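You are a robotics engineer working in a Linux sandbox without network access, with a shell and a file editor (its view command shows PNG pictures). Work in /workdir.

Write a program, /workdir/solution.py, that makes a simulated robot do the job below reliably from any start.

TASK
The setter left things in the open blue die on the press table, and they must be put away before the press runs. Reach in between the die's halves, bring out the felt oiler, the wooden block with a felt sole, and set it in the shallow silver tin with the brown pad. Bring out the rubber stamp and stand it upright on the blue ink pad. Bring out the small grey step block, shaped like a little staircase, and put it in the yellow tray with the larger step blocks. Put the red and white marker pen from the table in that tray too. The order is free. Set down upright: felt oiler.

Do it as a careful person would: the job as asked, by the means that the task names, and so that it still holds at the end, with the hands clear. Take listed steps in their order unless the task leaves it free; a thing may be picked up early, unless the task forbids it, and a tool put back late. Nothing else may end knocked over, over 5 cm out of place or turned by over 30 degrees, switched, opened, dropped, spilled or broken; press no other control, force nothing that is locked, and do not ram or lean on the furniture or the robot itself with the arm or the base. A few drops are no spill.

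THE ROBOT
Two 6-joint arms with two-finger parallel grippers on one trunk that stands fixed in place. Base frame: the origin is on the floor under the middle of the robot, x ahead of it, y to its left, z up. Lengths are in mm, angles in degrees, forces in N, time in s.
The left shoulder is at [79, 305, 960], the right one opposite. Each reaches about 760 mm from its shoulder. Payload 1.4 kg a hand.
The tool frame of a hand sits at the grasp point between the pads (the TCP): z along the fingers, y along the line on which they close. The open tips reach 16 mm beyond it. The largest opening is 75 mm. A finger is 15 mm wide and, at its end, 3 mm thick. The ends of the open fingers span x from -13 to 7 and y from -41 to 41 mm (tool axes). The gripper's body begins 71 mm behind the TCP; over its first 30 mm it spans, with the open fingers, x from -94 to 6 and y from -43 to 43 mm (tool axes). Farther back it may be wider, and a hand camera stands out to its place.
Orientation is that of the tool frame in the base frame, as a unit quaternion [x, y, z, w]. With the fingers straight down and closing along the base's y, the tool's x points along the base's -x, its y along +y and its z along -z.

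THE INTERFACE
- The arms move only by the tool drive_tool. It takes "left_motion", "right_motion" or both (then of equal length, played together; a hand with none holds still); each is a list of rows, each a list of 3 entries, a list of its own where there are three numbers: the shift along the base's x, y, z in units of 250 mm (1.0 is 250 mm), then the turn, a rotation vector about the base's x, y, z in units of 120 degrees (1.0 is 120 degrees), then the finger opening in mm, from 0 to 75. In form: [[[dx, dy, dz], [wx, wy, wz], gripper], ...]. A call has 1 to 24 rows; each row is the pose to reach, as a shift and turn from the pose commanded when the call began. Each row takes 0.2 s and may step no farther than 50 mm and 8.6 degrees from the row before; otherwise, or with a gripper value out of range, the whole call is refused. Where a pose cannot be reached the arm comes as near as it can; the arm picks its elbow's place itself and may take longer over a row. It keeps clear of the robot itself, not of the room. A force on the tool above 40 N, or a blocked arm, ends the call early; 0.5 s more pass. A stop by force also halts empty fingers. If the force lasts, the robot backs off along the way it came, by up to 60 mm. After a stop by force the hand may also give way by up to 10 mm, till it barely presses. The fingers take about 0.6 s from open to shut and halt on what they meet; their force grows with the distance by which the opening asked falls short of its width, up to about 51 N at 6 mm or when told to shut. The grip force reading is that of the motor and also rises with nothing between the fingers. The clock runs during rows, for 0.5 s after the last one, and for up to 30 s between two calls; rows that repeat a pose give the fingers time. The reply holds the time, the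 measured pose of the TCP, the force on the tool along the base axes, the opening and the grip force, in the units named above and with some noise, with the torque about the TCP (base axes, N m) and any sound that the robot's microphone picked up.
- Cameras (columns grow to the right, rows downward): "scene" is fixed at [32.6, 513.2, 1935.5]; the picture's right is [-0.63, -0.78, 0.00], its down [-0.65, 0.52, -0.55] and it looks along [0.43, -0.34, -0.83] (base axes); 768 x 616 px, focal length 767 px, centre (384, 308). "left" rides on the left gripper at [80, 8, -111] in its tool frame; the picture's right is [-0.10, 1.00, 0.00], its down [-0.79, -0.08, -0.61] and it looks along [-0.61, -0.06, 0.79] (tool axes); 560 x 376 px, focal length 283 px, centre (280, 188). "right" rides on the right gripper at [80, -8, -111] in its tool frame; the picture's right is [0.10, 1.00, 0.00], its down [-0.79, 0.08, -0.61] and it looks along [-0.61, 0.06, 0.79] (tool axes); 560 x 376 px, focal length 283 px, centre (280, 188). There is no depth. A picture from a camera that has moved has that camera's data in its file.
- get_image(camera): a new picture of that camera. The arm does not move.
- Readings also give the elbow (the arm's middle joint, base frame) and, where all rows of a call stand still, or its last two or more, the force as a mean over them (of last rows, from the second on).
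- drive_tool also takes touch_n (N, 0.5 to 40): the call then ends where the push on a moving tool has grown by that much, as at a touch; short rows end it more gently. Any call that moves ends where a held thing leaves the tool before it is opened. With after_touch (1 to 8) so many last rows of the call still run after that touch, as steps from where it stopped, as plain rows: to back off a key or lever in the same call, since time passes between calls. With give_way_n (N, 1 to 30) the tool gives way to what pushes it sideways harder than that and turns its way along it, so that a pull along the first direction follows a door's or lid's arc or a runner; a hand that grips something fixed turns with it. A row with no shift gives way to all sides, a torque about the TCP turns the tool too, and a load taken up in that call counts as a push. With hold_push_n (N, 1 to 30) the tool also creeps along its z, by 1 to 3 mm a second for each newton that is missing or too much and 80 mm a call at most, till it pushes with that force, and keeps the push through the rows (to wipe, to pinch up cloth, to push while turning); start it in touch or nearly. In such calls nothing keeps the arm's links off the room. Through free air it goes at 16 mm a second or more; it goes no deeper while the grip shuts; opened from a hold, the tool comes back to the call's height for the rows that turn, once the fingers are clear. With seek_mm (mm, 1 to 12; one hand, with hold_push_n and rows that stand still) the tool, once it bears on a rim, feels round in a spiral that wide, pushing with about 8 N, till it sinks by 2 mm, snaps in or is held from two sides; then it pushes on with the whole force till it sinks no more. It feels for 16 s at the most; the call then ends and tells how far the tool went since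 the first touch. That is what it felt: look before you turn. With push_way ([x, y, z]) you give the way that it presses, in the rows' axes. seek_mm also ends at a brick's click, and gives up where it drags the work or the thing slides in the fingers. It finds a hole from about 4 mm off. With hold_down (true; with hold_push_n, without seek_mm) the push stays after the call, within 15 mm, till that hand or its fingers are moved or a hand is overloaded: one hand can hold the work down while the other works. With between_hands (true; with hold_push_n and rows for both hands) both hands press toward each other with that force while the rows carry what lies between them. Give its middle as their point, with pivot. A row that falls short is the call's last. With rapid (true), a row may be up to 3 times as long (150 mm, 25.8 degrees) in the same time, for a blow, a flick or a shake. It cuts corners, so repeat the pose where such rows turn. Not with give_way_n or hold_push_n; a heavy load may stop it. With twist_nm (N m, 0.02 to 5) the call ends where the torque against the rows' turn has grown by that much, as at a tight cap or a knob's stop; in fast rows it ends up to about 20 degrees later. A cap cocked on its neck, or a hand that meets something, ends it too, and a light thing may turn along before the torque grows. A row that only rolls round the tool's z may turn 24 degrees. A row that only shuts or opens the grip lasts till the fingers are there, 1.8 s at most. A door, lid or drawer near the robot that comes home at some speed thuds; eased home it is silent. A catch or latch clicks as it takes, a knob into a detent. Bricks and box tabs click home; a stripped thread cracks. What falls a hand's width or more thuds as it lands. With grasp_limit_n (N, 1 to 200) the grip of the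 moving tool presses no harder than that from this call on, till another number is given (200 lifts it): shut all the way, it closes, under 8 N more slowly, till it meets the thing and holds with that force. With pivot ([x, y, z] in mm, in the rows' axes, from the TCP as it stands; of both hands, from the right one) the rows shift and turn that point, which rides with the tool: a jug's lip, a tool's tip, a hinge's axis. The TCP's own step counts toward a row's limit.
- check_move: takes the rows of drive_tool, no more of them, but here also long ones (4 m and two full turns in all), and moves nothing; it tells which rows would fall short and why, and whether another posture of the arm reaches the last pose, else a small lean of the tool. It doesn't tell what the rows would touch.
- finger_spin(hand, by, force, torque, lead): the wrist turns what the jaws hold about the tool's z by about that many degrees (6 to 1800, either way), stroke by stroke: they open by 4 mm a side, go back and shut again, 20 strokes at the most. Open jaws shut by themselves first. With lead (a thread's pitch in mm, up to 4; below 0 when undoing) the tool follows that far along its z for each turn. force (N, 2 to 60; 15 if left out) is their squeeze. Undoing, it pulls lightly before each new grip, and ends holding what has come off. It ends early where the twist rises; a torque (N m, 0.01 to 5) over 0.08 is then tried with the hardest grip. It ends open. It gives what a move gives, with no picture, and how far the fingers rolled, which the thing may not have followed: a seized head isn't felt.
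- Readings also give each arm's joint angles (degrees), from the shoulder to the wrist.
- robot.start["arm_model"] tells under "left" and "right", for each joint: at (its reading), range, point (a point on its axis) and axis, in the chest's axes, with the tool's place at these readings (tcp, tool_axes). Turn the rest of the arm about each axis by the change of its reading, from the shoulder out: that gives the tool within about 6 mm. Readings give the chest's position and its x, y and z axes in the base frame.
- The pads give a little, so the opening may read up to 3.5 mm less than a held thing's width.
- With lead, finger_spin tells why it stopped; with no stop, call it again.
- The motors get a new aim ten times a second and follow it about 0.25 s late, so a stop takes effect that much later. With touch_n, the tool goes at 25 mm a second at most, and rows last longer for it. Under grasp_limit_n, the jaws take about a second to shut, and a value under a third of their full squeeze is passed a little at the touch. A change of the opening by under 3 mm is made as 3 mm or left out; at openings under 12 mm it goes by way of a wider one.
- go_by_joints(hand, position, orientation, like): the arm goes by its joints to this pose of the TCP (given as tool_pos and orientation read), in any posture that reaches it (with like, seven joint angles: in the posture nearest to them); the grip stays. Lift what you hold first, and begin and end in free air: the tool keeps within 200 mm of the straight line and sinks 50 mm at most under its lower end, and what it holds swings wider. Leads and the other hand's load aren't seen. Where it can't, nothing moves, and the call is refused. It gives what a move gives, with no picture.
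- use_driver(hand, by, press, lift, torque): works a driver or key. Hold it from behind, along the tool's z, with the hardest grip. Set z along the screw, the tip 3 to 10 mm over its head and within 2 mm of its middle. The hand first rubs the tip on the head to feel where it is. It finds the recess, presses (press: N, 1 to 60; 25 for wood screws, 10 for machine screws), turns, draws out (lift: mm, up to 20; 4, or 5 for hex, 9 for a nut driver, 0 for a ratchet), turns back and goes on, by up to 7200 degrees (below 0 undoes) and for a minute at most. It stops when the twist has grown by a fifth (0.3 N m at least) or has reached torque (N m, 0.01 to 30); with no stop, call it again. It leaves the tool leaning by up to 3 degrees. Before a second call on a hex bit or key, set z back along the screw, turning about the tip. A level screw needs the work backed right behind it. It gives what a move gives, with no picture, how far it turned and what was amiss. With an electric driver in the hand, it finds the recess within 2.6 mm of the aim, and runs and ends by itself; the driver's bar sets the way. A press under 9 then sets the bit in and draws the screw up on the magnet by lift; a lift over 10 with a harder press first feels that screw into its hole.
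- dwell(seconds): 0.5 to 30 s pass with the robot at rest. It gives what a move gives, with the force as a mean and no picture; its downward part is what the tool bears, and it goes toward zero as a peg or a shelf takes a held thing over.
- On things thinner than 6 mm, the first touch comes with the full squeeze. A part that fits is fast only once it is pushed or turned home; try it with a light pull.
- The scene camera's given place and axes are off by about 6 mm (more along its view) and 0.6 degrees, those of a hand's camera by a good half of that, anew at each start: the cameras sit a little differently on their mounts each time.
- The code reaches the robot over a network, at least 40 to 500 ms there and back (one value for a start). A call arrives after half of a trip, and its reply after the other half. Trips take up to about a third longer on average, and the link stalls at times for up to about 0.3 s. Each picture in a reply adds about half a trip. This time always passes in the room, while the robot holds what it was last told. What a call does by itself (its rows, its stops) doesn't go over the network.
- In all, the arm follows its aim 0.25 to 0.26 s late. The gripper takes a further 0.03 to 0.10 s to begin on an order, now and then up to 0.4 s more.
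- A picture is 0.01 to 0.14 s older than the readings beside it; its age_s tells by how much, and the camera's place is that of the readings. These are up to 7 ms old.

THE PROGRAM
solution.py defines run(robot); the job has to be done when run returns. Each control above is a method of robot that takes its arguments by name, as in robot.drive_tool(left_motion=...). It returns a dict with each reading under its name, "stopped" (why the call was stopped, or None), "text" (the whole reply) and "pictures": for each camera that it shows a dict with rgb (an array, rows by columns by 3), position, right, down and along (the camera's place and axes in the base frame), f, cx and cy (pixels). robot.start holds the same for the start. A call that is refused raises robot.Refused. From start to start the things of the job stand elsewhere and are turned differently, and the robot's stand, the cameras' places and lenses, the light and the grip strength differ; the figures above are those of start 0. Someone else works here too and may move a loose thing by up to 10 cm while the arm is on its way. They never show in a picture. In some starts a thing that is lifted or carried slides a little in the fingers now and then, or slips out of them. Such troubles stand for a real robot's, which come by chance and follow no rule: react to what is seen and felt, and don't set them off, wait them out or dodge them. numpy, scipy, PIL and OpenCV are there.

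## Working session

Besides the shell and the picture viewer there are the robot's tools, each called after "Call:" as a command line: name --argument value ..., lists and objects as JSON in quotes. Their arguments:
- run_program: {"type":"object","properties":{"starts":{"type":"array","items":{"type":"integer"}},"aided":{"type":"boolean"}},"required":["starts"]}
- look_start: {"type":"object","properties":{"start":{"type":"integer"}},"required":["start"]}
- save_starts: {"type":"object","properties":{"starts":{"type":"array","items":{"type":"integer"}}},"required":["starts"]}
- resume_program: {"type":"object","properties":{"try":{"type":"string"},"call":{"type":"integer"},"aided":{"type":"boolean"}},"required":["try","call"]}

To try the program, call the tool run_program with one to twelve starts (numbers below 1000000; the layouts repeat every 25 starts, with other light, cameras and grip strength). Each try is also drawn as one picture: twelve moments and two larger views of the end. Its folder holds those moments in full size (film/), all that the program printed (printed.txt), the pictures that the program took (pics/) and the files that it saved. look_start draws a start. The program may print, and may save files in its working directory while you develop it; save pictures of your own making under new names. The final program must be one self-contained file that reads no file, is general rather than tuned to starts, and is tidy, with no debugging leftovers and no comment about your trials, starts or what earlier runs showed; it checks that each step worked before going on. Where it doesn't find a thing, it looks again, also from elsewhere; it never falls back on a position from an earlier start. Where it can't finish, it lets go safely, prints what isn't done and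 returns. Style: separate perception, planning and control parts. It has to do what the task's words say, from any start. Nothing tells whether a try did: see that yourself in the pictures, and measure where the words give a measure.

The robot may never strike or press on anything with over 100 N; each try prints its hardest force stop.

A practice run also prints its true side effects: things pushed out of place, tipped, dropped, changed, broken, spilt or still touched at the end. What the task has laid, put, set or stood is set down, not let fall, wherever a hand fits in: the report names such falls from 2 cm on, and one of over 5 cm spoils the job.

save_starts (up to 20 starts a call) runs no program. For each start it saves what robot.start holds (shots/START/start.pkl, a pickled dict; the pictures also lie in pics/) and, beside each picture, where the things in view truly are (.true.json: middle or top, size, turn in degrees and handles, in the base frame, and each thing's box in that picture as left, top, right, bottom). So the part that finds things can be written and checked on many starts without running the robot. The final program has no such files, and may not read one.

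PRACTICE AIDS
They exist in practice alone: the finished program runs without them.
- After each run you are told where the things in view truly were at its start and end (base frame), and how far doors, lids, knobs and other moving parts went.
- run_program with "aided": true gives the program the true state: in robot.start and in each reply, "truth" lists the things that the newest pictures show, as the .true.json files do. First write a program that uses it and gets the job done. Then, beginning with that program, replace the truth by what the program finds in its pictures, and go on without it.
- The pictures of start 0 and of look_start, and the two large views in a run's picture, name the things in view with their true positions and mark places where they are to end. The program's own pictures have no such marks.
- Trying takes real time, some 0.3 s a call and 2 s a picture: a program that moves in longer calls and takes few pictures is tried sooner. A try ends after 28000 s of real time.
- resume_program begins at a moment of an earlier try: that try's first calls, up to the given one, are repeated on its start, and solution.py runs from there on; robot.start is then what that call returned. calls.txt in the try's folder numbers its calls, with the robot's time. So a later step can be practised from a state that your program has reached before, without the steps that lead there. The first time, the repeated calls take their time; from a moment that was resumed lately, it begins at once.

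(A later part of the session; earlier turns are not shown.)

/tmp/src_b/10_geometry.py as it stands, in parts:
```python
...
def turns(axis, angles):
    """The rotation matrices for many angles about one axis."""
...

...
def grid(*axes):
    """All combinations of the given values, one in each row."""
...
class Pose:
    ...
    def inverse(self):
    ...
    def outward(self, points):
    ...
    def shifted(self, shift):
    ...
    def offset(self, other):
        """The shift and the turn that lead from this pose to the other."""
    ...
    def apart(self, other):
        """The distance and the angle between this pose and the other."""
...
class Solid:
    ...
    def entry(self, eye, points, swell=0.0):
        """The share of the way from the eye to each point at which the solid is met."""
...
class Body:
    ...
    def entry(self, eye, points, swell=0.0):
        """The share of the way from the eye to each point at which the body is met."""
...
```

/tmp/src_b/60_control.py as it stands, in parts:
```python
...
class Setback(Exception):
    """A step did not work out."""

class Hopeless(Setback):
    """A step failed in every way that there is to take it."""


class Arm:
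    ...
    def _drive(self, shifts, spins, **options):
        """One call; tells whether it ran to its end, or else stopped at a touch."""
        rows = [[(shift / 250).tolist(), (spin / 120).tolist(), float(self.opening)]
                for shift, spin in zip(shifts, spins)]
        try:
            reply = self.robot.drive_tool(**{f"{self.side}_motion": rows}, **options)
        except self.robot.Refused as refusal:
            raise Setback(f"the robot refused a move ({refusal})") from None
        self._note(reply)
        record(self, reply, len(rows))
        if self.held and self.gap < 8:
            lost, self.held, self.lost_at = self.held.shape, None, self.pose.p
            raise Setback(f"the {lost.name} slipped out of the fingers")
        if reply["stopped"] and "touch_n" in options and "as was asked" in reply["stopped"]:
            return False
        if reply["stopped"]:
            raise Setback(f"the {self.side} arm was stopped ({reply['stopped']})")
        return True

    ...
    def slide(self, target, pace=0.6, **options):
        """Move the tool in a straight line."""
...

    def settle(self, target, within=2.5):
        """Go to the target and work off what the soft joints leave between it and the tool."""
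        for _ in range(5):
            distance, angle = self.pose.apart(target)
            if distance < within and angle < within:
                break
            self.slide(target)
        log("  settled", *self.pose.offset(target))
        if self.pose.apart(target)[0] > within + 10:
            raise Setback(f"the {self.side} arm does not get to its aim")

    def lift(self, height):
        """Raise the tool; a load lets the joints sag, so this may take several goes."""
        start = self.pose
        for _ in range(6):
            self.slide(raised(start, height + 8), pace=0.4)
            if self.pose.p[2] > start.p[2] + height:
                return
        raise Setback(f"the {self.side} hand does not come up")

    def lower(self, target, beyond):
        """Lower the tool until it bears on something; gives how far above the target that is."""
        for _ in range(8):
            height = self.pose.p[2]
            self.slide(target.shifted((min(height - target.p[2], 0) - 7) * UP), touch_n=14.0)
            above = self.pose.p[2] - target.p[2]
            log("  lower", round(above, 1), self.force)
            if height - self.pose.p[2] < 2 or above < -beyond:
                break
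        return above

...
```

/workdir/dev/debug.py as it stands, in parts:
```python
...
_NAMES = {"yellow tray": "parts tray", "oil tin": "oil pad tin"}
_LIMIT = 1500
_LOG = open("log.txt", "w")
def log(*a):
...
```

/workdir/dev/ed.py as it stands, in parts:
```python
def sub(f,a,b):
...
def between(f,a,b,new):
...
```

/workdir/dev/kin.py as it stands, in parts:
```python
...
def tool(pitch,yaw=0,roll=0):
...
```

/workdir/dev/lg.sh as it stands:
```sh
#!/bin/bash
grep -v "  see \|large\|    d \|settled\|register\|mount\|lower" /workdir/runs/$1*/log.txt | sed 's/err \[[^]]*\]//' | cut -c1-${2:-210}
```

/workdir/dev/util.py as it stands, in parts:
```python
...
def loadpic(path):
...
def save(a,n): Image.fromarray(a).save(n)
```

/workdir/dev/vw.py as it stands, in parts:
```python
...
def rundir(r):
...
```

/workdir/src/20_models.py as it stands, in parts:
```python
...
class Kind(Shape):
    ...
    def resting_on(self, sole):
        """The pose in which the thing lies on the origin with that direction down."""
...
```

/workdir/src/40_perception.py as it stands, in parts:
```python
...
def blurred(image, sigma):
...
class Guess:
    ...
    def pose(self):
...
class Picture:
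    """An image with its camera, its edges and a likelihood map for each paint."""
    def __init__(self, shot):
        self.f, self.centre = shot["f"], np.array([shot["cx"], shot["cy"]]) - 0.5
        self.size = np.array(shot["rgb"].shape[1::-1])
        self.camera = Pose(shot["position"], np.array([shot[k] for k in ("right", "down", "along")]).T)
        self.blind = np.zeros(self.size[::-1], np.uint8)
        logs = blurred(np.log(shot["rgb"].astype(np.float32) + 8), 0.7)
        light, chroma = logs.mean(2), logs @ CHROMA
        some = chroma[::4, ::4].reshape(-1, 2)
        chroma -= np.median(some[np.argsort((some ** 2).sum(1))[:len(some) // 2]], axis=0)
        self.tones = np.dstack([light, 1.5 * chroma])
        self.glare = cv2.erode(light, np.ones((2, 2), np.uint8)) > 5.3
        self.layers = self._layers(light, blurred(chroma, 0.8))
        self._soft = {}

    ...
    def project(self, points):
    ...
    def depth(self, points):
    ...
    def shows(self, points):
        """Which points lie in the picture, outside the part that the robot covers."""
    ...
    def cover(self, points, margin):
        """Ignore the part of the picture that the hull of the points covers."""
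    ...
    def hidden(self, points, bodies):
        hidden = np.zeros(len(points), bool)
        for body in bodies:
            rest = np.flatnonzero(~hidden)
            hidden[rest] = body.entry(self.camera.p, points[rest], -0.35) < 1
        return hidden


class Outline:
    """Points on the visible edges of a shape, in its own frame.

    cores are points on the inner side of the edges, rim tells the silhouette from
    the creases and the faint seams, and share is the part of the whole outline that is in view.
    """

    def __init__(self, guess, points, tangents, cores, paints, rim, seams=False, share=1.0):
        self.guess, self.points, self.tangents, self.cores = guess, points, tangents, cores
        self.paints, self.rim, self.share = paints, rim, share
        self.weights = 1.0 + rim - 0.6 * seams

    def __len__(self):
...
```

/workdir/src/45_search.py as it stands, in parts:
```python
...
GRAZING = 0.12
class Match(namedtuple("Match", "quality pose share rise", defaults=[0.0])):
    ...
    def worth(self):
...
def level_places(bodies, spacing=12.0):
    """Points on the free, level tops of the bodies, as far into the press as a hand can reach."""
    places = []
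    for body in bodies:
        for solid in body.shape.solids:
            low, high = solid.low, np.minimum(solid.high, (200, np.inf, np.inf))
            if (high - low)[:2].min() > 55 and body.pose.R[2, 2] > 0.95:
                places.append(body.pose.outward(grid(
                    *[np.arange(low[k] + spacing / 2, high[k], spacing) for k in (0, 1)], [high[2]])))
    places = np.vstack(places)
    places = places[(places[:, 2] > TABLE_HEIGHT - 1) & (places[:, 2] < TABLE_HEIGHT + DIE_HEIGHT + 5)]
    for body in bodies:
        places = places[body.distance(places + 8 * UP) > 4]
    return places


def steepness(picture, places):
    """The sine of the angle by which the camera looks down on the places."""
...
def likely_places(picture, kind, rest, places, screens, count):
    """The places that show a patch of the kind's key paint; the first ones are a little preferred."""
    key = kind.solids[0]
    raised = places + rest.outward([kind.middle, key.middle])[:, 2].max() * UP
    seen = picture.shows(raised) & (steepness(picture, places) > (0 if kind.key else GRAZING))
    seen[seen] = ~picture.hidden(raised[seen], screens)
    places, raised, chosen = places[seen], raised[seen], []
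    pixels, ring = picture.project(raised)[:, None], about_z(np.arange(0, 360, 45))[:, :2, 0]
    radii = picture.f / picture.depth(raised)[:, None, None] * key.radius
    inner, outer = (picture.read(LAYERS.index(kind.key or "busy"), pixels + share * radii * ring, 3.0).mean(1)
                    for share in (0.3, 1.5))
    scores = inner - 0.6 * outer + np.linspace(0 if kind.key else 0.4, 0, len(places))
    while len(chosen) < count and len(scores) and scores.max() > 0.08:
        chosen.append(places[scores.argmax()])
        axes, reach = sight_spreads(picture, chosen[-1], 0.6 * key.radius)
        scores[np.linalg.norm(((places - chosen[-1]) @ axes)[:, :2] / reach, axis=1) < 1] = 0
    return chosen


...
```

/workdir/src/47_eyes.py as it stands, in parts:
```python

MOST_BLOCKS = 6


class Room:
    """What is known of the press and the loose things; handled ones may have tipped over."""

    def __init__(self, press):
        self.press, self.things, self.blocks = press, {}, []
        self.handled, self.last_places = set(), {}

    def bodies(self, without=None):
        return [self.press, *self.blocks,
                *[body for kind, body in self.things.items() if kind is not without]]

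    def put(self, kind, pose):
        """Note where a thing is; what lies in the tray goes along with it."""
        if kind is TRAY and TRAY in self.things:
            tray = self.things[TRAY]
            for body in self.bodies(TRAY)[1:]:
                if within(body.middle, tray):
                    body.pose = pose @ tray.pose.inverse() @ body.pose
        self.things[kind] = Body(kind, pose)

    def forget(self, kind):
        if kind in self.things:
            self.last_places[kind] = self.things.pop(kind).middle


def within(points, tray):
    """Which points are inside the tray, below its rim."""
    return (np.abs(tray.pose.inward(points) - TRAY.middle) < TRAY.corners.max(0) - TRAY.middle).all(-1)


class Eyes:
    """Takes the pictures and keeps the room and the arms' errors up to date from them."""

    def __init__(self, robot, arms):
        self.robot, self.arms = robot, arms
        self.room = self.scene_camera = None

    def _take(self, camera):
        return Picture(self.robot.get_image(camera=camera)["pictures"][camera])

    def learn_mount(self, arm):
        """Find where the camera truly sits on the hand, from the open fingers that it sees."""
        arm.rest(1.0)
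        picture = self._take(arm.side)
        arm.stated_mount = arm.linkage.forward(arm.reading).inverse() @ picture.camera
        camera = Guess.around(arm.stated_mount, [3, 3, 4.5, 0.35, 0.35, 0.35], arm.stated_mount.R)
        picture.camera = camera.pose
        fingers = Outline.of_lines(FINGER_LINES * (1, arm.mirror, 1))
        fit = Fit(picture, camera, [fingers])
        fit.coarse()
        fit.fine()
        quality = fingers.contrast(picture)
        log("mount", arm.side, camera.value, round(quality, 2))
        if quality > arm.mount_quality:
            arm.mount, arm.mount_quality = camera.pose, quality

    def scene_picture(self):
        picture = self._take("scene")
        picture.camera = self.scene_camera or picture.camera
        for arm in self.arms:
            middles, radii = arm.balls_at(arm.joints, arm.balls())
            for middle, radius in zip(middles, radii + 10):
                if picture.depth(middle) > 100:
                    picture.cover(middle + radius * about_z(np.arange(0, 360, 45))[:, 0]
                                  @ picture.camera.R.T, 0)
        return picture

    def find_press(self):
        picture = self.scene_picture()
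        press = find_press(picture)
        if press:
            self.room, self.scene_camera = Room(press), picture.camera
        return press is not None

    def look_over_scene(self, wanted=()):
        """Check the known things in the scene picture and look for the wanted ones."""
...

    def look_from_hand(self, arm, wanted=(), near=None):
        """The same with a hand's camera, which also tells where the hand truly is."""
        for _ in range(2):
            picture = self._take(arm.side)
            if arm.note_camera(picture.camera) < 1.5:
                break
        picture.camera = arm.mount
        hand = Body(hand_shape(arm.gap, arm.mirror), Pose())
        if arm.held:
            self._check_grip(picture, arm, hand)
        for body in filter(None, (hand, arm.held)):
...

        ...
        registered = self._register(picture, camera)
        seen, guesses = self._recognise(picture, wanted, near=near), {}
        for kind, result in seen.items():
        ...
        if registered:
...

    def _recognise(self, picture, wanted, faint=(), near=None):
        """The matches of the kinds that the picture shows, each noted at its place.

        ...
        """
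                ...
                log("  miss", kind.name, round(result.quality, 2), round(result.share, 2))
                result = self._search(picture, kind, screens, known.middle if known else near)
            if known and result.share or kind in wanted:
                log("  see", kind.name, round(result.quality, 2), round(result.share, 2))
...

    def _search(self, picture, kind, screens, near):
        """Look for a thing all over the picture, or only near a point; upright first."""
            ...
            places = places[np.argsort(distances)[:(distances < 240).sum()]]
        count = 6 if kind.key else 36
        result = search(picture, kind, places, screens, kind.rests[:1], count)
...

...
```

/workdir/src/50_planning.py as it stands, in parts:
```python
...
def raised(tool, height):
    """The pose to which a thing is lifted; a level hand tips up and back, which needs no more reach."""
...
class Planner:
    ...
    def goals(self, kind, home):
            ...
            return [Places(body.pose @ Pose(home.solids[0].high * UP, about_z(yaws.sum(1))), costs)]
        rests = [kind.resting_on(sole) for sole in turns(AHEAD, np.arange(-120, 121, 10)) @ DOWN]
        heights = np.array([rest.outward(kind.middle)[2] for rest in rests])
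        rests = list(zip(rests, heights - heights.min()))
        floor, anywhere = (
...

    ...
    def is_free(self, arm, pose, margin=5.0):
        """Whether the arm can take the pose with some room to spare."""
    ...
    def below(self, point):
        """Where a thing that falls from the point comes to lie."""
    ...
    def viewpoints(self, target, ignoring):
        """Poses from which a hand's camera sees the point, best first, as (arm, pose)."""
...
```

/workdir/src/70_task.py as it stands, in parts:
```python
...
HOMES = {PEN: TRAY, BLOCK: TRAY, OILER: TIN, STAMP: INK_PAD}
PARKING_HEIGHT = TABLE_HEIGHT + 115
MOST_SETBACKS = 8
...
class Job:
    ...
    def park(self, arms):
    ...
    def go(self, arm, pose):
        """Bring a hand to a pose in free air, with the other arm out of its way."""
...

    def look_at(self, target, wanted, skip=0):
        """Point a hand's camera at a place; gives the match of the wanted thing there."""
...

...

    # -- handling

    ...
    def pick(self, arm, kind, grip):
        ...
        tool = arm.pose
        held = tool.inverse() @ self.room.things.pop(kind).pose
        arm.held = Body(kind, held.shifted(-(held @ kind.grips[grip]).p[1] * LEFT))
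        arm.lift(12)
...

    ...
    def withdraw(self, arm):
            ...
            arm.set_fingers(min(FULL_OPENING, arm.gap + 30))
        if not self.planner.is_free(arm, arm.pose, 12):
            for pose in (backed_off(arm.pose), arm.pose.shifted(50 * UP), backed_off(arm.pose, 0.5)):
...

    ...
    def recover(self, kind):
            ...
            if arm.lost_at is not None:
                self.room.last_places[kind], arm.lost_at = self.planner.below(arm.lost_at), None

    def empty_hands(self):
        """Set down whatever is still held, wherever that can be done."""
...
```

```bash
cd /workdir; bash dev/lg.sh 016_start8 200 | head -70; echo; bash dev/lg.sh 016_start17 200 | head -60; ls runs/016_start8 runs/016_start8/pics | head -70
```

```text
[10 20s]   miss yellow tray 0.0 0.0
[10 20s]   miss ink pad 0.0 0.0
[10 20s]   miss oil tin 0.0 0.0
[10 20s]   miss marker pen 0.0 0.0
[10 20s]   miss felt oiler 0.0 0.0
[10 20s]   miss rubber stamp 0.0 0.0
[14 59s]   miss small step block 0.0 0.0
[14 59s]   view right True  [('oiler', [7.0, 2.0, 0.0]), ('block', [-1.0, -3.0, 0.0])]
[14 59s] PLAN small step block 0 right 23.8 [ 402.7 -417.9  920.8] [-4.7 37.4 62.3 -6.7 85.7 -0.2] [-25.7  23.6  86.7  64.8  95.   45.2]
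[16 79s]   view right True  [('oiler', [7.0, 3.0, 0.0]), ('block', [-2.0, -3.0, 0.0])]
[18 83s]   view right True  [('block', [1.0, -3.0, 0.0])]
[22 91s]   grip small step block tool [ 735.3 -341.7 1135. ] true (array([ 740., -330., 1127.]), -90.0, 0) force [-7.  -0.4 -1.9]
[23 93s]   gap 33.8 34
[28 102s]   placing 10 10.4 [ 398.8 -417.1  920.8] 0 [-25.9  22.6  88.2  64.1  95.1  45.1]
[29 110s]   ! stopped in row 4 (right hand): the held thing left the tool; the commanded pose is now the measured one None []
[29 110s] SETBACK the small step block slipped out of the fingers
[33 117s]   miss small step block 0.0 0.0
[33 117s]   view right True  [('oiler', [-3.0, -4.0, 0.0])]
[36 154s]   miss small step block 0.0 0.0
[38 186s]   miss small step block 0.0 0.0
[38 186s]   view right True  [('tray', [4.0, 1.0, 2.0]), ('pen', [-2.0, -1.0, 1.0])]
[40 219s]   miss small step block 0.0 0.0
[40 219s]   view right True  [('pen', [-3.0, -3.0, 1.0]), ('block', [-70.0, -112.0, -209.0])]
[42 253s]   view right True  [('tray', [6.0, 4.0, 2.0]), ('block', [-68.0, -112.0, -209.0])]
[42 253s] SETBACK no grip brings the small step block to the yellow tray
[44 260s]   miss small step block 0.0 0.0
[44 260s]   view right True  [('tray', [5.0, 3.0, 2.0])]
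[46 296s]   miss small step block 0.0 0.0
[48 331s]   miss small step block 0.0 0.0
[48 331s]   view right True  [('tray', [3.0, -1.0, 2.0]), ('pen', [-3.0, -2.0, 1.0])]
[50 364s]   miss small step block 0.0 0.0
[50 364s]   view right True  [('tray', [1.0, 2.0, 2.0])]
[52 397s]   miss small step block 0.0 0.0
[52 397s]   view right True  [('tray', [-4.0, -2.0, 2.0]), ('pad', [3.0, -9.0, -1.0]), ('pen', [2.0, -10.0, 1.0]), ('block', [-290.0, -102.0, -204.0])]
[54 429s]   view right True  [('tray', [-0.0, -2.0, 2.0]), ('pad', [7.0, -11.0, -1.0]), ('pen', [4.0, -12.0, 1.0]), ('block', [-289.0, -100.0, -204.0])]
[54 429s] RESULT small step block True
[54 429s] PLAN marker pen 0 right 18.6 [ 483.2 -449.2  906.5] [ 14.1  36.2  70.4  54.9  73.2 -78.8] [-21.4  25.5  84.6  49.5  92.7  21.6]
[57 445s]   view right True  [('pad', [-1.0, -1.0, -1.0]), ('tin', [-1.0, -1.0, 1.0]), ('pen', [-2.0, -3.0, 1.0])]
[59 448s]   view right True  [('pad', [-0.0, -1.0, -1.0]), ('tin', [-3.0, -1.0, 1.0]), ('pen', [-3.0, -3.0, 1.0])]
[65 459s]   grip marker pen tool [ 547.9 -162.2  922.9] true (array([ 553., -154.,  909.]), 95.0, 0) force [-1.2 -0.5  4.1]
[66 461s]   gap 15.8 18
[70 469s]   placing 10 11.7 [ 481.9 -455.1  906.5] 0 [-21.9  26.2  84.1  49.7  92.9  21.2]
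[75 489s]   grip 0.88 0.75 1 [-1.6  0.4  2.2] [ 0.2 -0.6  0.4]
[75 489s]   view right True  [('tray', [3.0, -5.0, 2.0])]
[75 489s]   placing 10 13.4 [ 485.  -457.3  906.5] 0 [-21.6  26.5  83.2  50.7  92.4  20.6]
[81 508s]   ! stopped in row 4 (right hand): the force on the tool changed by as much as was asked; the commanded pose now lies on the row's line, as far along as the tool got None []
[82 510s]   ! stopped in row 3 (right hand): the force on the tool changed by as much as was asked; the commanded pose now lies on the row's line, as far along as the tool got None []
[82 510s]   release marker pen tool [ 476.1 -455.9  960.4] true (array([ 475., -452.,  952.]), -41.0, 20) force [-0.6 -0.3  0.4]
[86 516s]   view right True  [('tray', [8.0, -7.0, 2.0]), ('pen', [35.0, -21.0, -38.0])]
[86 516s] RESULT marker pen True
[86 516s] PLAN felt oiler 1 right 35.2 [397.4 198.2 900. ] [ 19.   46.3  42.1   6.9 106.5   1.5] [ 70.3  44.8  93.5 -39.6 145.    7.2]
[89 524s]   view right True  [('oiler', [6.0, -1.0, 0.0])]
[92 528s]   view right True  [('oiler', [3.0, -1.0, 0.0])]
[94 533s]   grip felt oiler tool [ 735.6 -122.4 1145.5] true (array([ 737., -120., 1133.]), -90.0, 0) force [-5.  -1.1 -1.1]
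[95 535s]   gap 59.7 60
[98 541s]   placing 0 15.5 [397.4 198.2 900. ] 0 [ 69.9  44.6  93.6 -40.  144.7   6.9]
[103 552s]   grip 0.76 0.96 1 [-2.2  0.7  1.7] [ 0.1 -3.8  0.2]
[103 552s]   view right True  []
[104 552s]   placing 0 15.6 [397.4 198.2 900. ] 0 [ 69.3  43.1  91.6 -30.3 143.4  11.7]
[110 566s]   release felt oiler tool [396.  198.7 937.8] true (array([404., 201., 924.]), -76.0, 2) force [-1.7 -2.6  4.7]
[113 572s] PLAN felt oiler 0 left 8.1 [432.9 -45.  911.5] [ 20.6   4.3 113.3  37.2 106.8  31.5] [ 44.7  37.   66.3  48.5 100.7  19.2]
[118 590s]   view left True  [('tin', [-3.0, -4.0, 1.0]), ('oiler', [-1.0, -4.0, 0.0])]
[120 593s]   view left True  [('oiler', [-2.0, -4.0, 0.0])]
[123 600s]   grip felt oiler tool [402.4 196.  929.7] true (array([404., 200., 923.]), -75.0, 0) force [-0.8 -1.   1.5]
[124 602s]   gap 59.4 60
[126 606s]   placing 0 3.9 [430.4 -46.3 911.5] 0 [ 44.5  36.7  67.1  47.8 100.5  18.5]
[128 611s]   grip 0.88 0.99 2 [ 0.5 -0.6  4.5] [-0.1 -4.1  0. ]
[128 611s]   view left True  [('tray', [-1.0, -10.0, 2.0]), ('pad', [-1.0, -5.0, -1.0]), ('tin', [-4.0, -5.0, 1.0])]
[128 611s]   placing 0 6.7 [429.3 -47.  911.5] 0 [44.  40.7 58.5 56.2 98.7 18.5]
[133 620s]   ! stopped in row 2 (left hand): the force on the tool changed by as much as was asked; the commanded pose now lies on the row's line, as far along as the tool got None []

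[8 15s]   miss yellow tray 0.0 0.0
[8 15s]   miss ink pad 0.0 0.0
[8 15s]   miss oil tin 0.0 0.0
[8 15s]   miss marker pen 0.0 0.0
[8 15s]   miss felt oiler 0.0 0.0
[8 15s]   miss rubber stamp 0.0 0.0
[11 52s]   miss small step block 0.0 0.0
[11 52s]   view left True  [('oiler', [20.0, 5.0, 0.0]), ('block', [11.0, 1.0, 0.0])]
[11 52s] PLAN small step block 0 left 34.8 [368.9 -57.9 918.9] [ 26.8  46.2  46.    1.2 116.1   1.5] [49.8 35.4 68.7 49.3 85.1 -9.6]
[13 71s]   view left True  [('oiler', [13.0, 3.0, 0.0]), ('block', [9.0, 1.0, 0.0])]
[15 75s]   view left True  [('block', [8.0, 1.0, 0.0])]
[17 80s]   grip small step block tool [ 691.2   62.1 1132.7] true (array([ 690.,   70., 1127.]), -90.0, 0) force [-3.7 -0.3  0. ]
[18 82s]   gap 33.7 34
[24 93s]   placing 10 20.0 [388.2 -57.8 917.3] 0 [ 43.9  37.   68.6  47.3  64.2 -40.6]
[25 100s]   ! stopped in row 7 (left hand): the held thing left the tool; the commanded pose is now the measured one None []
[25 100s] SETBACK the small step block slipped out of the fingers
[29 107s]   miss small step block 0.0 0.0
[29 107s]   view left True  [('tray', [13.0, 2.0, 2.0]), ('block', [92.0, -325.0, -17.0])]
[31 140s]   view left True  [('tray', [11.0, 6.0, 2.0]), ('block', [92.0, -327.0, -17.0])]
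[31 140s] RESULT small step block True
[31 140s] PLAN marker pen 0 left 19.5 [399.2 -56.1 906. ] [ 11.6  35.7  72.4  49.  112.3  61.4] [ 48.1  34.   74.6  43.7 105.6  46.6]
[34 156s]   view left True  [('tin', [12.0, 4.0, 1.0]), ('pen', [11.0, 2.0, 1.0])]
[36 159s]   view left True  [('tin', [11.0, 4.0, 1.0]), ('pen', [11.0, 2.0, 1.0])]
[40 167s]   grip marker pen tool [537.9 239.6 920.4] true (array([534., 241., 909.]), -127.0, 0) force [-1.6 -0.7  5.9]
[41 169s]   gap 15.5 18
[45 177s]   placing 10 13.9 [395.2 -56.1 906. ] 0 [ 48.3  33.7  75.6  43.3 105.8  46.4]
[47 189s]   grip 0.84 0.93 1 [-2.8 -0.9  5.6] [-0.3 -0.9  0.3]
[47 189s]   view left True  [('tray', [9.0, 4.0, 2.0])]
[47 189s]   placing 10 13.8 [401.5 -57.8 906. ] 0 [ 47.8  34.2  73.4  45.4 105.1  47.1]
[54 211s]   release marker pen tool [392.1 -53.4 927.3] true (array([388., -57., 922.]), -179.0, 24) force [-1.8  0.9  5.2]
[58 217s]   view left True  [('tray', [3.0, 2.0, 2.0]), ('pen', [14.0, -0.0, -5.0])]
[58 217s] RESULT marker pen True
[58 217s] PLAN felt oiler 1 left 33.8 [364.3 606.4 900. ] [ 2.6 35.2 57.9  4.5 90.6  0.1] [-62.2  17.3 134.8 -45.9  28.  -14.4]
[60 225s]   view left True  [('oiler', [14.0, 3.0, 0.0])]
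[62 229s]   view left True  [('oiler', [15.0, 2.0, 0.0])]
[66 236s]   grip felt oiler tool [ 697.4  280.8 1144.2] true (array([ 687.,  280., 1133.]), -90.0, 0) force [1.3 0.  1.7]
[67 238s]   gap 59.2 60
[70 244s]   placing 0 13.9 [364.3 606.4 900. ] 0 [-61.9  17.6 135.2 -47.1  28.1 -13.8]
[74 256s]   grip 0.81 0.95 1 [ 1.2 -0.5 -1. ] [0.9 1.5 0.3]
[74 256s]   view left True  []
[75 256s]   placing 0 14.7 [364.3 606.4 900. ] 0 [-61.6  19.  136.2 -53.   28.9 -10.4]
[79 266s]   release felt oiler tool [362.9 608.5 935.4] true (array([353., 594., 924.]), -90.0, 3) force [-0.2  0.2  4.9]
[82 271s] PLAN felt oiler 0 left 8.0 [402.8 355.6 911.5] [-46.5  25.   86.3  47.4  68.3 -43.4] [ -7.8   3.6 111.8  34.9  86.1  -6.8]
[84 275s]   view left True  [('tin', [11.0, 4.0, 1.0]), ('oiler', [16.0, 4.0, 0.0])]
[86 278s]   view left True  [('tin', [11.0, 1.0, 1.0]), ('oiler', [15.0, 4.0, 0.0])]
[89 285s]   grip felt oiler tool [369.1 598.7 930.7] true (array([354., 594., 923.]), -91.0, 0) force [-1.   0.   1.8]
[90 287s]   gap 59.6 60
[93 292s]   placing 0 3.9 [401.  350.5 911.5] 0 [ -7.2   3.5 112.6  34.4  86.1  -6.5]
[95 297s]   grip 0.9 0.98 1 [-0.7 -0.8  0.3] [ 0.3  0.2 -0.2]
[95 297s]   view left True  [('tin', [11.0, 3.0, 1.0])]
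[95 297s]   placing 0 4.6 [401.5 353.4 911.5] 0 [ -8.    3.5 112.9  34.   85.9  -7.4]
[101 308s]   release felt oiler tool [406.3 353.9 939.6] true (array([393., 349., 935.]), -90.0, 1) force [ 1.2 -0.1  7.8]
[105 314s]   view left True  [('tin', [11.0, 3.0, 1.0]), ('oiler', [14.0, 4.0, -0.0])]
[105 314s] RESULT felt oiler True
[107 320s]   miss rubber stamp 0.0 0.0
[107 320s]   view left True  [('stamp', [14.0, 1.0, -0.0])]
[107 320s] PLAN rubber stamp 1 left 26.2 [379.5 621.2 900. ] [ 14.2  43.4  40.6  11.1 103.5   1.2] [-50.1   9.8 143.9 -58.4  69.2  -1.9]
[109 328s]   view left False  [('stamp', [16.0, 2.0, -0.0])]
[111 331s]   view left False  [('stamp', [18.0, 3.0, -0.0])]
[121 348s]   grip rubber stamp tool [ 703.5  182.4 1168.6] true (array([ 690.,  180., 1149.]), -90.0, 0) force [ 1.2  0.6 -0.1]
runs/016_start8:
calls.txt
film
film.png
log.txt
pics
printed.txt
solution.py
views.pkl

runs/016_start8/pics:
000_left.json
000_left.png
000_right.json
000_right.png
000_scene.json
000_scene.png
003_left.json
003_left.png
008_right.json
008_right.png
011_scene.json
011_scene.png
012_scene.json
012_scene.png
016_right.json
016_right.png
017_right.json
017_right.png
020_right.json
020_right.png
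022_right.json
022_right.png
042_right.json
042_right.png
046_scene.json
046_scene.png
049_right.json
049_right.png
052_right.json
052_right.png
055_right.json
055_right.png
057_right.json
057_right.png
060_scene.json
060_scene.png
063_right.json
063_right.png
066_right.json
066_right.png
069_right.json
069_right.png
072_right.json
072_right.png
075_right.json
075_right.png
077_right.json
077_right.png
095_right.json
095_right.png
107_right.json
107_right.png
109_right.json
109_right.png
110_right.json
110_right.png
112_right.json
112_right.png
113_right.json
```

```bash
cd /workdir; cat dev/ed.py dev/util.py; cat dev/tp.py; grep -n "scene" runs/016_start8/calls.txt | head; ls runs/015_start11/pics | grep scene.png; ls runs/016_start17/pics | grep scene.png; cat runs/016_start8/printed.txt | head -30
```

```text
def sub(f,a,b):
    f='/workdir/src/'+f if '/' not in f else f
    s=open(f).read(); assert s.count(a)==1,(f,s.count(a),a); open(f,'w').write(s.replace(a,b,1))
def between(f,a,b,new):
    f='/workdir/src/'+f if '/' not in f else f
    s=open(f).read(); i=s.index(a); j=s.index(b,i) if b else len(s); open(f,'w').write(s[:i]+new+s[j:])
import json,glob,pickle,numpy as np,cv2
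from PIL import Image
def load(s): return pickle.load(open(f'/workdir/shots/{s}/start.pkl','rb'))
def truth(s): return json.load(open(f'/workdir/shots/{s}/pics/000_scene.true.json'))['things']
def starts(): return sorted(int(p.split('/')[-1]) for p in glob.glob('/workdir/shots/*'))
def proj(p,X):
    X=np.asarray(X,float)-p['position']
    z=X@np.array(p['along'])
    return np.stack([p['cx']+p['f']*(X@np.array(p['right']))/z,p['cy']+p['f']*(X@np.array(p['down']))/z],-1)
def ray(p,u,v):
    d=np.array(p['along'])+(u-p['cx'])/p['f']*np.array(p['right'])+(v-p['cy'])/p['f']*np.array(p['down'])
    return d/np.linalg.norm(d)
def onz(p,u,v,z):
    d=ray(p,u,v); return np.array(p['position'])+d*(z-p['position'][2])/d[2]
def loadpic(path):
    p=json.load(open(path.replace('.png','.json')))
    p={k:(np.array(v) if isinstance(v,list) else v) for k,v in p.items()}
    p['rgb']=np.array(Image.open(path).convert('RGB')); return p
def crop(rgb,x0,y0,x1,y1,k,gam=1.0,grid=0):
    c=rgb[y0:y1,x0:x1].astype(np.float32)/255
    c=(c**gam*255).astype(np.uint8)
    c=cv2.resize(c,None,fx=k,fy=k,interpolation=cv2.INTER_CUBIC)
    if grid:
        for x in range((x0//grid+1)*grid,x1,grid):
            cv2.line(c,(int((x-x0)*k),0),(int((x-x0)*k),8),(255,255,0)); cv2.putText(c,str(x),(int((x-x0)*k),20),0,.4,(255,255,0))
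        for y in range((y0//grid+1)*grid,y1,grid):
            cv2.line(c,(0,int((y-y0)*k)),(8,int((y-y0)*k)),(255,255,0)); cv2.putText(c,str(y),(10,int((y-y0)*k)),0,.4,(255,255,0))
    return c
def save(a,n): Image.fromarray(a).save(n)
from ts import *
class R:
    def __init__(s,d): s.start=d
def setup(s):
    d=load(s); arms=[Arm(R(d),h) for h in('left','right')]; T=truth(s)
    st=[t for t in T if t['name']=='rubber stamp'][0]['centre']
    room=Room(Body(PRESS,Pose([st[0]-90,st[1],900])))
    for t in T:
        if 'centre' not in t: continue
        if t['name'] in KINDS: room.things[KINDS[t['name']]]=Body(KINDS[t['name']],tpose(t))
        if t['name']=='large step block': room.blocks.append(Body(LARGE_BLOCK,tpose(t)))
    for k,dy,dx in((OILER,100,-3),(BLOCK,-110,0)): room.things[k]=Body(k,Pose([st[0]+dx,st[1]+dy,1110],about_z(-90)))
    for a in arms: a.mount=Pose([80,8*a.mirror,-111],np.array([[-.098*a.mirror,-.787,-.609],[.995,-.078*a.mirror,-.06*a.mirror],[0,-.612,.791]]))
    return room,arms,Planner(room,arms)
def lean(T): return round(np.degrees(np.arccos(-T.R[2,2])))
if __name__=='__main__':
  for s in eval(sys.argv[1]):
    room,arms,pl=setup(s); print('start',s,room.press.pose.p,len(room.blocks))
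    for k in CARRIED:
        if k not in room.things or HOMES[k] not in room.things: print('  ',k.name,'unknown'); continue
        for step in range(3):
            t0=time.time(); g=pl.goals(k,HOMES[k]); th=room.things[k]
            for stops in range(2):
                for tier,gg in enumerate(g):
                    m=pl.first_move(th,[gg],stops)
                    if m: break
                if m: break
            if not m: print('  ',k.name,'NONE',[len(x.poses) for x in g],[len(pl.picks(a,th)) for a in arms],f'{time.time()-t0:.0f}s'); break
            a,b=th.pose@k.grips[m.grip],m.place@k.grips[m.grip]
            print('  ',k.name.split()[-1],stops,'tier',tier,m.arm.side,f'{m.cost:.0f}','lean',lean(a),lean(b),'to',m.place.p.round(),m.arm.joints_for(a).round()[2:],m.arm.joints_for(b).round()[2:],f'{time.time()-t0:.0f}s',flush=True)
            room.things[k]=Body(k,m.place)
            if not stops: break
000_scene.png
011_scene.png
012_scene.png
113_scene.png
137_scene.png
154_scene.png
180_scene.png
000_scene.png
009_scene.png
010_scene.png
094_scene.png
155_scene.png
197_scene.png
248_scene.png
Setback: the small step block slipped out of the fingers.
Setback: no grip brings the small step block to the yellow tray.
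RESULT small step block True
RESULT marker pen True
RESULT felt oiler True

  File "solution.py", line 2006, in advance
    self.carry_aside(move.arm, move.place)
    ~~~~~~~~~~~~~~~~^^^^^^^^^^^^^^^^^^^^^^
  File "solution.py", line 1963, in carry_aside
    if not self.put_down(arm, goals, look):
           ~~~~~~~~~~~~~^^^^^^^^^^^^^^^^^^
  File "solution.py", line 1909, in put_down
    self.go(arm, tool.shifted(places.hover * UP))
    ~~~~~~~^^^^^^^^^^^^^^^^^^^^^^^^^^^^^^^^^^^^^^
  File "solution.py", line 1789, in go
    self.travel(arm, arm.joints_for(pose))
    ~~~~~~~~~~~^^^^^^^^^^^^^^^^^^^^^^^^^^^
  File "solution.py", line 1778, in travel
    arm.follow(path, 0.7 if arm.held else 1.0)
    ~~~~~~~~~~^^^^^^^^^^^^^^^^^^^^^^^^^^^^^^^^
  File "solution.py", line 1677, in follow
    if not self._drive(*poses[0].offset(poses[1:]), **options):
           ~~~~~~~~~~~^^^^^^^^^^^^^^^^^^^^^^^^^^^^^^^^^^^^^^^^
  File "solution.py", line 1649, in _drive
    reply = self.robot.drive_tool(**{f"{self.side}_motion": rows}, **options)
  File "solution.py", line 2108, in call
    reply = getattr(s.r, name)(**kw); _S["n"] += 1
    return self._answer()
```

```bash
cd /workdir/dev; cp -r ../src /tmp/src_016; python - <<'E'
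from ed import *
# control
sub('60_control.py','''class Hopeless(Setback):''','''class Stopped(Setback):
    """The robot ended a move early."""


class Hopeless(Setback):''')
sub('60_control.py','raise Setback(f"the {self.side} arm was stopped','raise Stopped(f"the {self.side} arm was stopped')
between('60_control.py','    def settle(','    def lower(','''    def settle(self, target, within=2.5):
        """Go to the target and work off what the soft joints leave between it and the tool.

        If that fails, the part of the command that the tool has not followed is taken back.
        """
        start, sent = self.pose, np.zeros((2, 3))
        for _ in range(5):
            if max(self.pose.apart(target)) < within:
                break
            sent += self.pose.offset(target)
            self.slide(target)
        log("  settled", *self.pose.offset(target))
        if self.pose.apart(target)[0] > within + 10:
            shift, spin = start.offset(self.pose) - sent
            shares = np.linspace(0, 1, 13)[1:, None]
            self._drive(shares * shift, shares * spin)
            raise Setback(f"the {self.side} arm does not get to its aim")

    def lift(self, height):
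        """Raise the tool; under a load the joints give, so that it follows only after some steps."""
        start, aim = self.pose, raised(self.pose, height + 8)
        for _ in range(16):
            with contextlib.suppress(Stopped):
                self.slide(aim, pace=0.4)
            if self.pose.p[2] > start.p[2] + height:
                return
            aim = self.pose.shifted(raised(start, 10).p - start.p)
        raise Setback(f"the {self.side} hand does not come up")

''')
# perception
sub('40_perception.py','''        logs = blurred(np.log(shot["rgb"].astype(np.float32) + 8), 0.7)
''','''        self.rgb = shot["rgb"].astype(np.float32)
        logs = blurred(np.log(self.rgb + 8), 0.7)
''')
sub('40_perception.py','''            hidden[rest] = body.entry(self.camera.p, points[rest], -0.35) < 1
        return hidden
''','''            hidden[rest] = body.entry(self.camera.p, points[rest], -0.35) < 1
        return hidden

    def sees(self, points, bodies):
        """Which points the picture shows, with none of the bodies before them."""
        seen = self.shows(points)
        seen[seen] = ~self.hidden(points[seen], bodies)
        return seen

    def changes(self, earlier, points):
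        """How much the picture differs around each point from an earlier one of the same view."""
        difference = np.log((blurred(self.rgb, 1.2) + 20) / (blurred(earlier.rgb, 1.2) + 20))
        difference = np.linalg.norm(difference - np.median(difference, axis=(0, 1)), axis=2)
        column, row = self.project(points).round().clip(0, self.size - 1).astype(int).T
        return blurred(difference * ((self.blind | earlier.blind) == 0), 4)[row, column]
''')
sub('45_search.py','''    seen = picture.shows(raised) & (steepness(picture, places) > (0 if kind.key else GRAZING))
    seen[seen] = ~picture.hidden(raised[seen], screens)
''','''    seen = picture.sees(raised, screens) & (steepness(picture, places) > (0 if kind.key else GRAZING))
''')
sub('45_search.py','(high - low)[:2].min() > 55','(high - low)[:2].min() > 48')
E
cat > cd_.py <<'E'
from sc import *
def scenes(r): return sorted(glob.glob(rundir(r)+'/pics/*_scene.png'))
r=sys.argv[1]; F=scenes(r); ref=Picture(loadpic(F[2])); ims=[]
for f in [F[int(k)] for k in sys.argv[2].split(',')]:
    p=Picture(loadpic(f)); d=np.log((blurred(p.rgb,1.2)+20)/(blurred(ref.rgb,1.2)+20)); d=np.linalg.norm(d-np.median(d,axis=(0,1)),axis=2); d=blurred(d,4)
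    print(f,np.percentile(d,[50,90,99,100])*100)
    h=cv2.applyColorMap((d/.4*255).clip(0,255).astype(np.uint8),cv2.COLORMAP_JET)[...,::-1]
    ims.append(np.hstack([p.rgb.astype(np.uint8),h]))
save(np.vstack(ims),'a.png')
E
ls ../runs/016_start8/pics | grep scene.png; python cd_.py 16:8 3,4
```

```text
000_scene.png
011_scene.png
012_scene.png
046_scene.png
060_scene.png
126_scene.png
/workdir/runs/016_start8/pics/046_scene.png [ 2.6  4.9 15.6 66.8]
/workdir/runs/016_start8/pics/060_scene.png [ 2.6  5.  19.1 78.8]
```

View /workdir/dev/a.png

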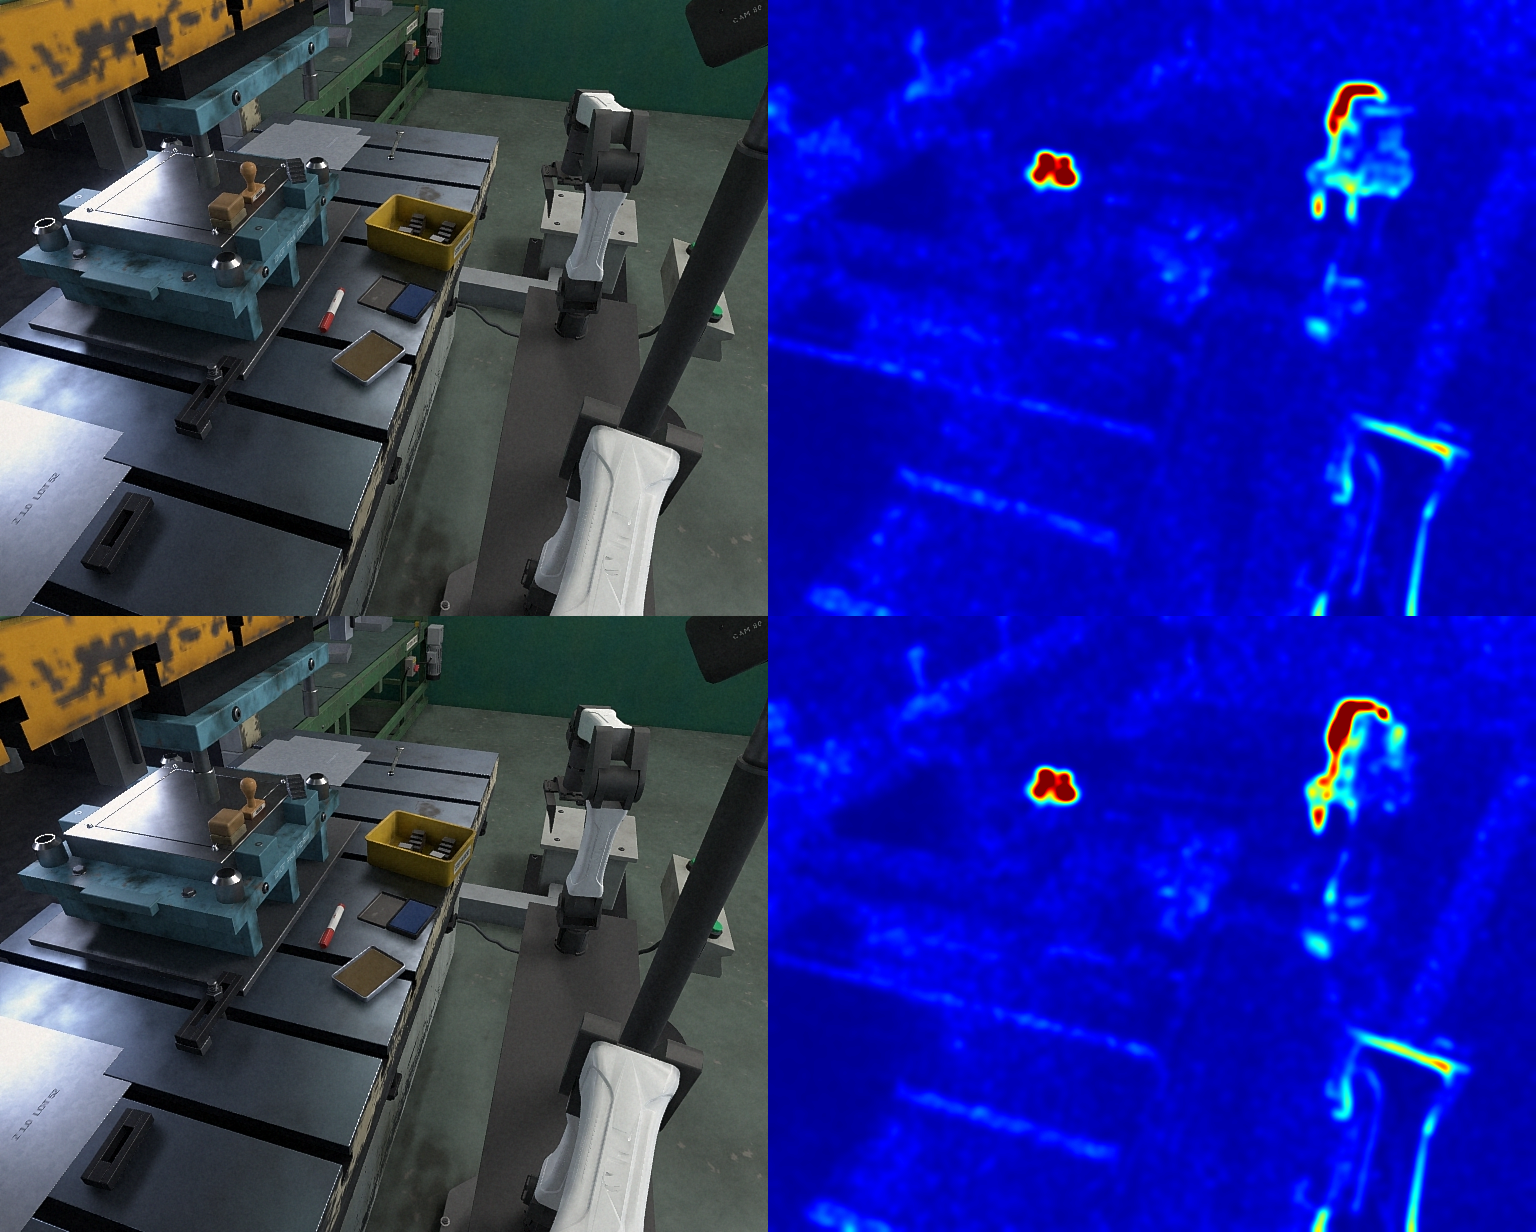

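```bash
cd /workdir/dev; python - <<'E'
from ed import *
f='47_eyes.py'
sub(f,'MOST_BLOCKS = 6\n','MOST_BLOCKS = 6\nCHANGED = 0.14\n')
between(f,'class Room:','    def bodies(','''class Room:
    """What is known of the press and the loose things; handled ones may have tipped over."""

    def __init__(self, press):
        self.press, self.things, self.blocks = press, {}, []
        self.handled, self.dropped, self.last_places = set(), set(), {}
        self.vacated = []

''')
between(f,'    def forget(','def within(','''    def forget(self, kind):
        if kind in self.things:
            self.last_places[kind] = self.things.pop(kind).middle

    def places_for(self, kind, near=None, reach=np.inf):
        """The places on which a thing can lie, those nearest to a point first."""
        places = level_places(self.bodies(kind) if kind in CARRIED else [self.press])
        if kind not in CARRIED:
            places = places[places[:, 2] < TABLE_HEIGHT + 5]
        if near is None:
            return places
        distances = np.linalg.norm(places - near, axis=1)
        return places[np.argsort(distances)[:(distances < reach).sum()]]

    def unmistakable(self, kind, places):
        """The places without those where a large step block could be taken for the small one."""
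        if kind is BLOCK and TRAY in self.things:
            return places[~within(places, self.things[TRAY])]
        return places


''')
sub(f,'        self.room = self.scene_camera = None\n','        self.room = self.first_picture = self.newest_picture = None\n')
sub(f,'''        picture.camera = self.scene_camera or picture.camera
''','''        picture.camera = (self.first_picture or picture).camera
''')
sub(f,'self.room, self.scene_camera = Room(press), picture.camera','self.room, self.first_picture = Room(press), picture')
sub(f,'''    def look_from_hand(self, arm, wanted=(), near=None):
        """The same with a hand's camera, which also tells where the hand truly is."""
''','''    def whereabouts(self, kind):
        """Where to look for a thing, as sets of places, each with the number of looks it is worth.

        First come the spots where the scene has changed, then what its camera cannot see.
        """
        room, picture = self.room, self.scene_picture()
        for body in room.vacated + [room.things[other] for other in room.handled & set(room.things)]:
            picture.cover(body.corners, 2)
        places = room.places_for(kind, room.last_places.get(kind, room.press.pose.p))
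        middles = places + 14 * UP
        seen = picture.sees(middles, room.bodies(kind)) & self.first_picture.shows(middles)
        change, spots = picture.changes(self.first_picture, middles) * seen, []
        change *= np.linspace(1, 0.6, len(places))
        while change.max() > CHANGED and len(spots) < 4:
            distances = np.linalg.norm(places - places[change.argmax()], axis=1)
            log("  spot", places[change.argmax()], round(change.max(), 2))
            spots.append((places[np.argsort(distances)[:(distances < 60).sum()]], 2))
            change[distances < 60] = 0
        others = [places[~seen], places] if kind.key or kind not in room.dropped else [places[~seen]]
        return spots + [(room.unmistakable(kind, each), 6) for each in others]

    def unseen(self, places):
        """The places that the last picture from a hand did not show well."""
        picture = self.newest_picture
        seen = (picture.sees(places + 14 * UP, self.room.bodies()) & (picture.depth(places) < 400)
                & (steepness(picture, places) > 2 * GRAZING))
        return places[~seen]

    def look_from_hand(self, arm, wanted=(), among=None):
        """Check and look for things with a hand's camera, which also tells where the hand truly is."""
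''')
sub(f,'''            picture = self._take(arm.side)
            if arm.note_camera''','''            picture = self.newest_picture = self._take(arm.side)
            if arm.note_camera''')
sub(f,'self._recognise(picture, wanted, near=near)','self._recognise(picture, wanted, among=among)')
sub(f,'faint=(), near=None):','faint=(), among=None):')
sub(f,'''                result = self._search(picture, kind, screens, known.middle if known else near)
''','''                places = among if not known and among is not None else room.unmistakable(
                    kind, room.places_for(kind, known.middle, 150) if known else room.places_for(kind))
                result = self._search(picture, kind, screens, places)
''')
between(f,'    def _search(','        count = 6 if','''    def _search(self, picture, kind, screens, places):
        """Look for a thing at the given places; upright first."""
''')
f='70_task.py'
between(f,'    def look_at(','    # -- handling','''    def look_at(self, target, wanted, among=None, skip=0):
        """Point a hand's camera at a place; gives the match of the wanted thing, None without a view."""
        views = self.planner.viewpoints(target + 15 * UP, wanted)
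        if not views:
            return None
        arm, pose = views[min(skip, len(views) - 1)]
        self.go(arm, pose)
        return self.eyes.look_from_hand(arm, [wanted], among).get(wanted, NO_MATCH)

    def is_certain(self, kind, result):
        """Whether a match holds; a weak one has to be borne out from another side."""
        if result.good and result.quality < (0.68 if kind.key else SURE):
            result = self.look_at(self.room.things[kind].middle - 15 * UP, kind, skip=4) or result
        if not result.good:
            self.room.things.pop(kind, None)
        return result.good

    def tour(self, kind, places, looks):
        """Look at the places in their order, until the thing is found; tells whether it was."""
        while looks and len(places):
            distances = np.linalg.norm(places - places[0], axis=1)
            result = self.look_at(places[0], kind, places[distances < 200])
            if result and self.is_certain(kind, result):
                return True
            looks -= 1
            places = places[distances > 40]
            places = self.eyes.unseen(places) if result else places
        return False

    def locate(self, kind):
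        """Find a thing: where it should be, else by the scene camera, else on a tour."""
        room = self.room
        if kind in room.last_places:
            hints = [] if kind in room.dropped else [room.last_places[kind]]
        else:
            hints = room.press.pose.outward(grid([95], (-100, 0, 100), [DIE_HEIGHT])) if kind in IN_DIE else []
        if any(self.tour(kind, room.unmistakable(kind, room.places_for(kind, hint, 200)), 1) for hint in hints):
            return
        self.park([arm for arm in self.arms if not arm.held])
        if self.is_certain(kind, self.eyes.look_over_scene([kind] if kind.key else []).get(kind, NO_MATCH)):
            return
        room.handled.add(kind)
        if not any(self.tour(kind, places, looks) for places, looks in self.eyes.whereabouts(kind)):
            raise Hopeless(f"the {kind.name} is nowhere to be seen")

''')
sub(f,'PARKING_HEIGHT =','IN_DIE = (BLOCK, OILER, STAMP)\nPARKING_HEIGHT =')
sub(f,'''        held = tool.inverse() @ self.room.things.pop(kind).pose
''','''        self.room.vacated.append(self.room.things.pop(kind))
        self.room.dropped.discard(kind)
        held = tool.inverse() @ self.room.vacated[-1].pose
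''')
sub(f,'''                self.room.last_places[kind], arm.lost_at = self.planner.below(arm.lost_at), None
''','''                self.room.last_places[kind], arm.lost_at = self.planner.below(arm.lost_at), None
                self.room.dropped.add(kind)
''')
sub(f,'        if not self.planner.is_free(arm, arm.pose, 12):','        if arm.pose.p[2] < TABLE_HEIGHT + 80 or not self.planner.is_free(arm, arm.pose, 12):')
sub('50_planning.py','''        rests = [kind.resting_on(sole) for sole in turns(AHEAD, np.arange(-120, 121, 10)) @ DOWN]
''','''        rests = [kind.resting_on(sole) for sole in turns(AHEAD, np.arange(-120, 121, 10)) @ DOWN]
        rests += [rest for rest, _ in kind.rests[3:]]
''')
E
sed -i 's/^_LIMIT = 1500/_LIMIT = 2700/' debug.py; grep -n "vacated" ../src/*.py
```

```text
../src/47_eyes.py:12:        self.vacated = []
../src/47_eyes.py:111:        for body in room.vacated + [room.things[other] for other in room.handled & set(room.things)]:
../src/70_task.py:168:        self.room.vacated.append(self.room.things.pop(kind))
../src/70_task.py:170:        held = tool.inverse() @ self.room.vacated[-1].pose
```

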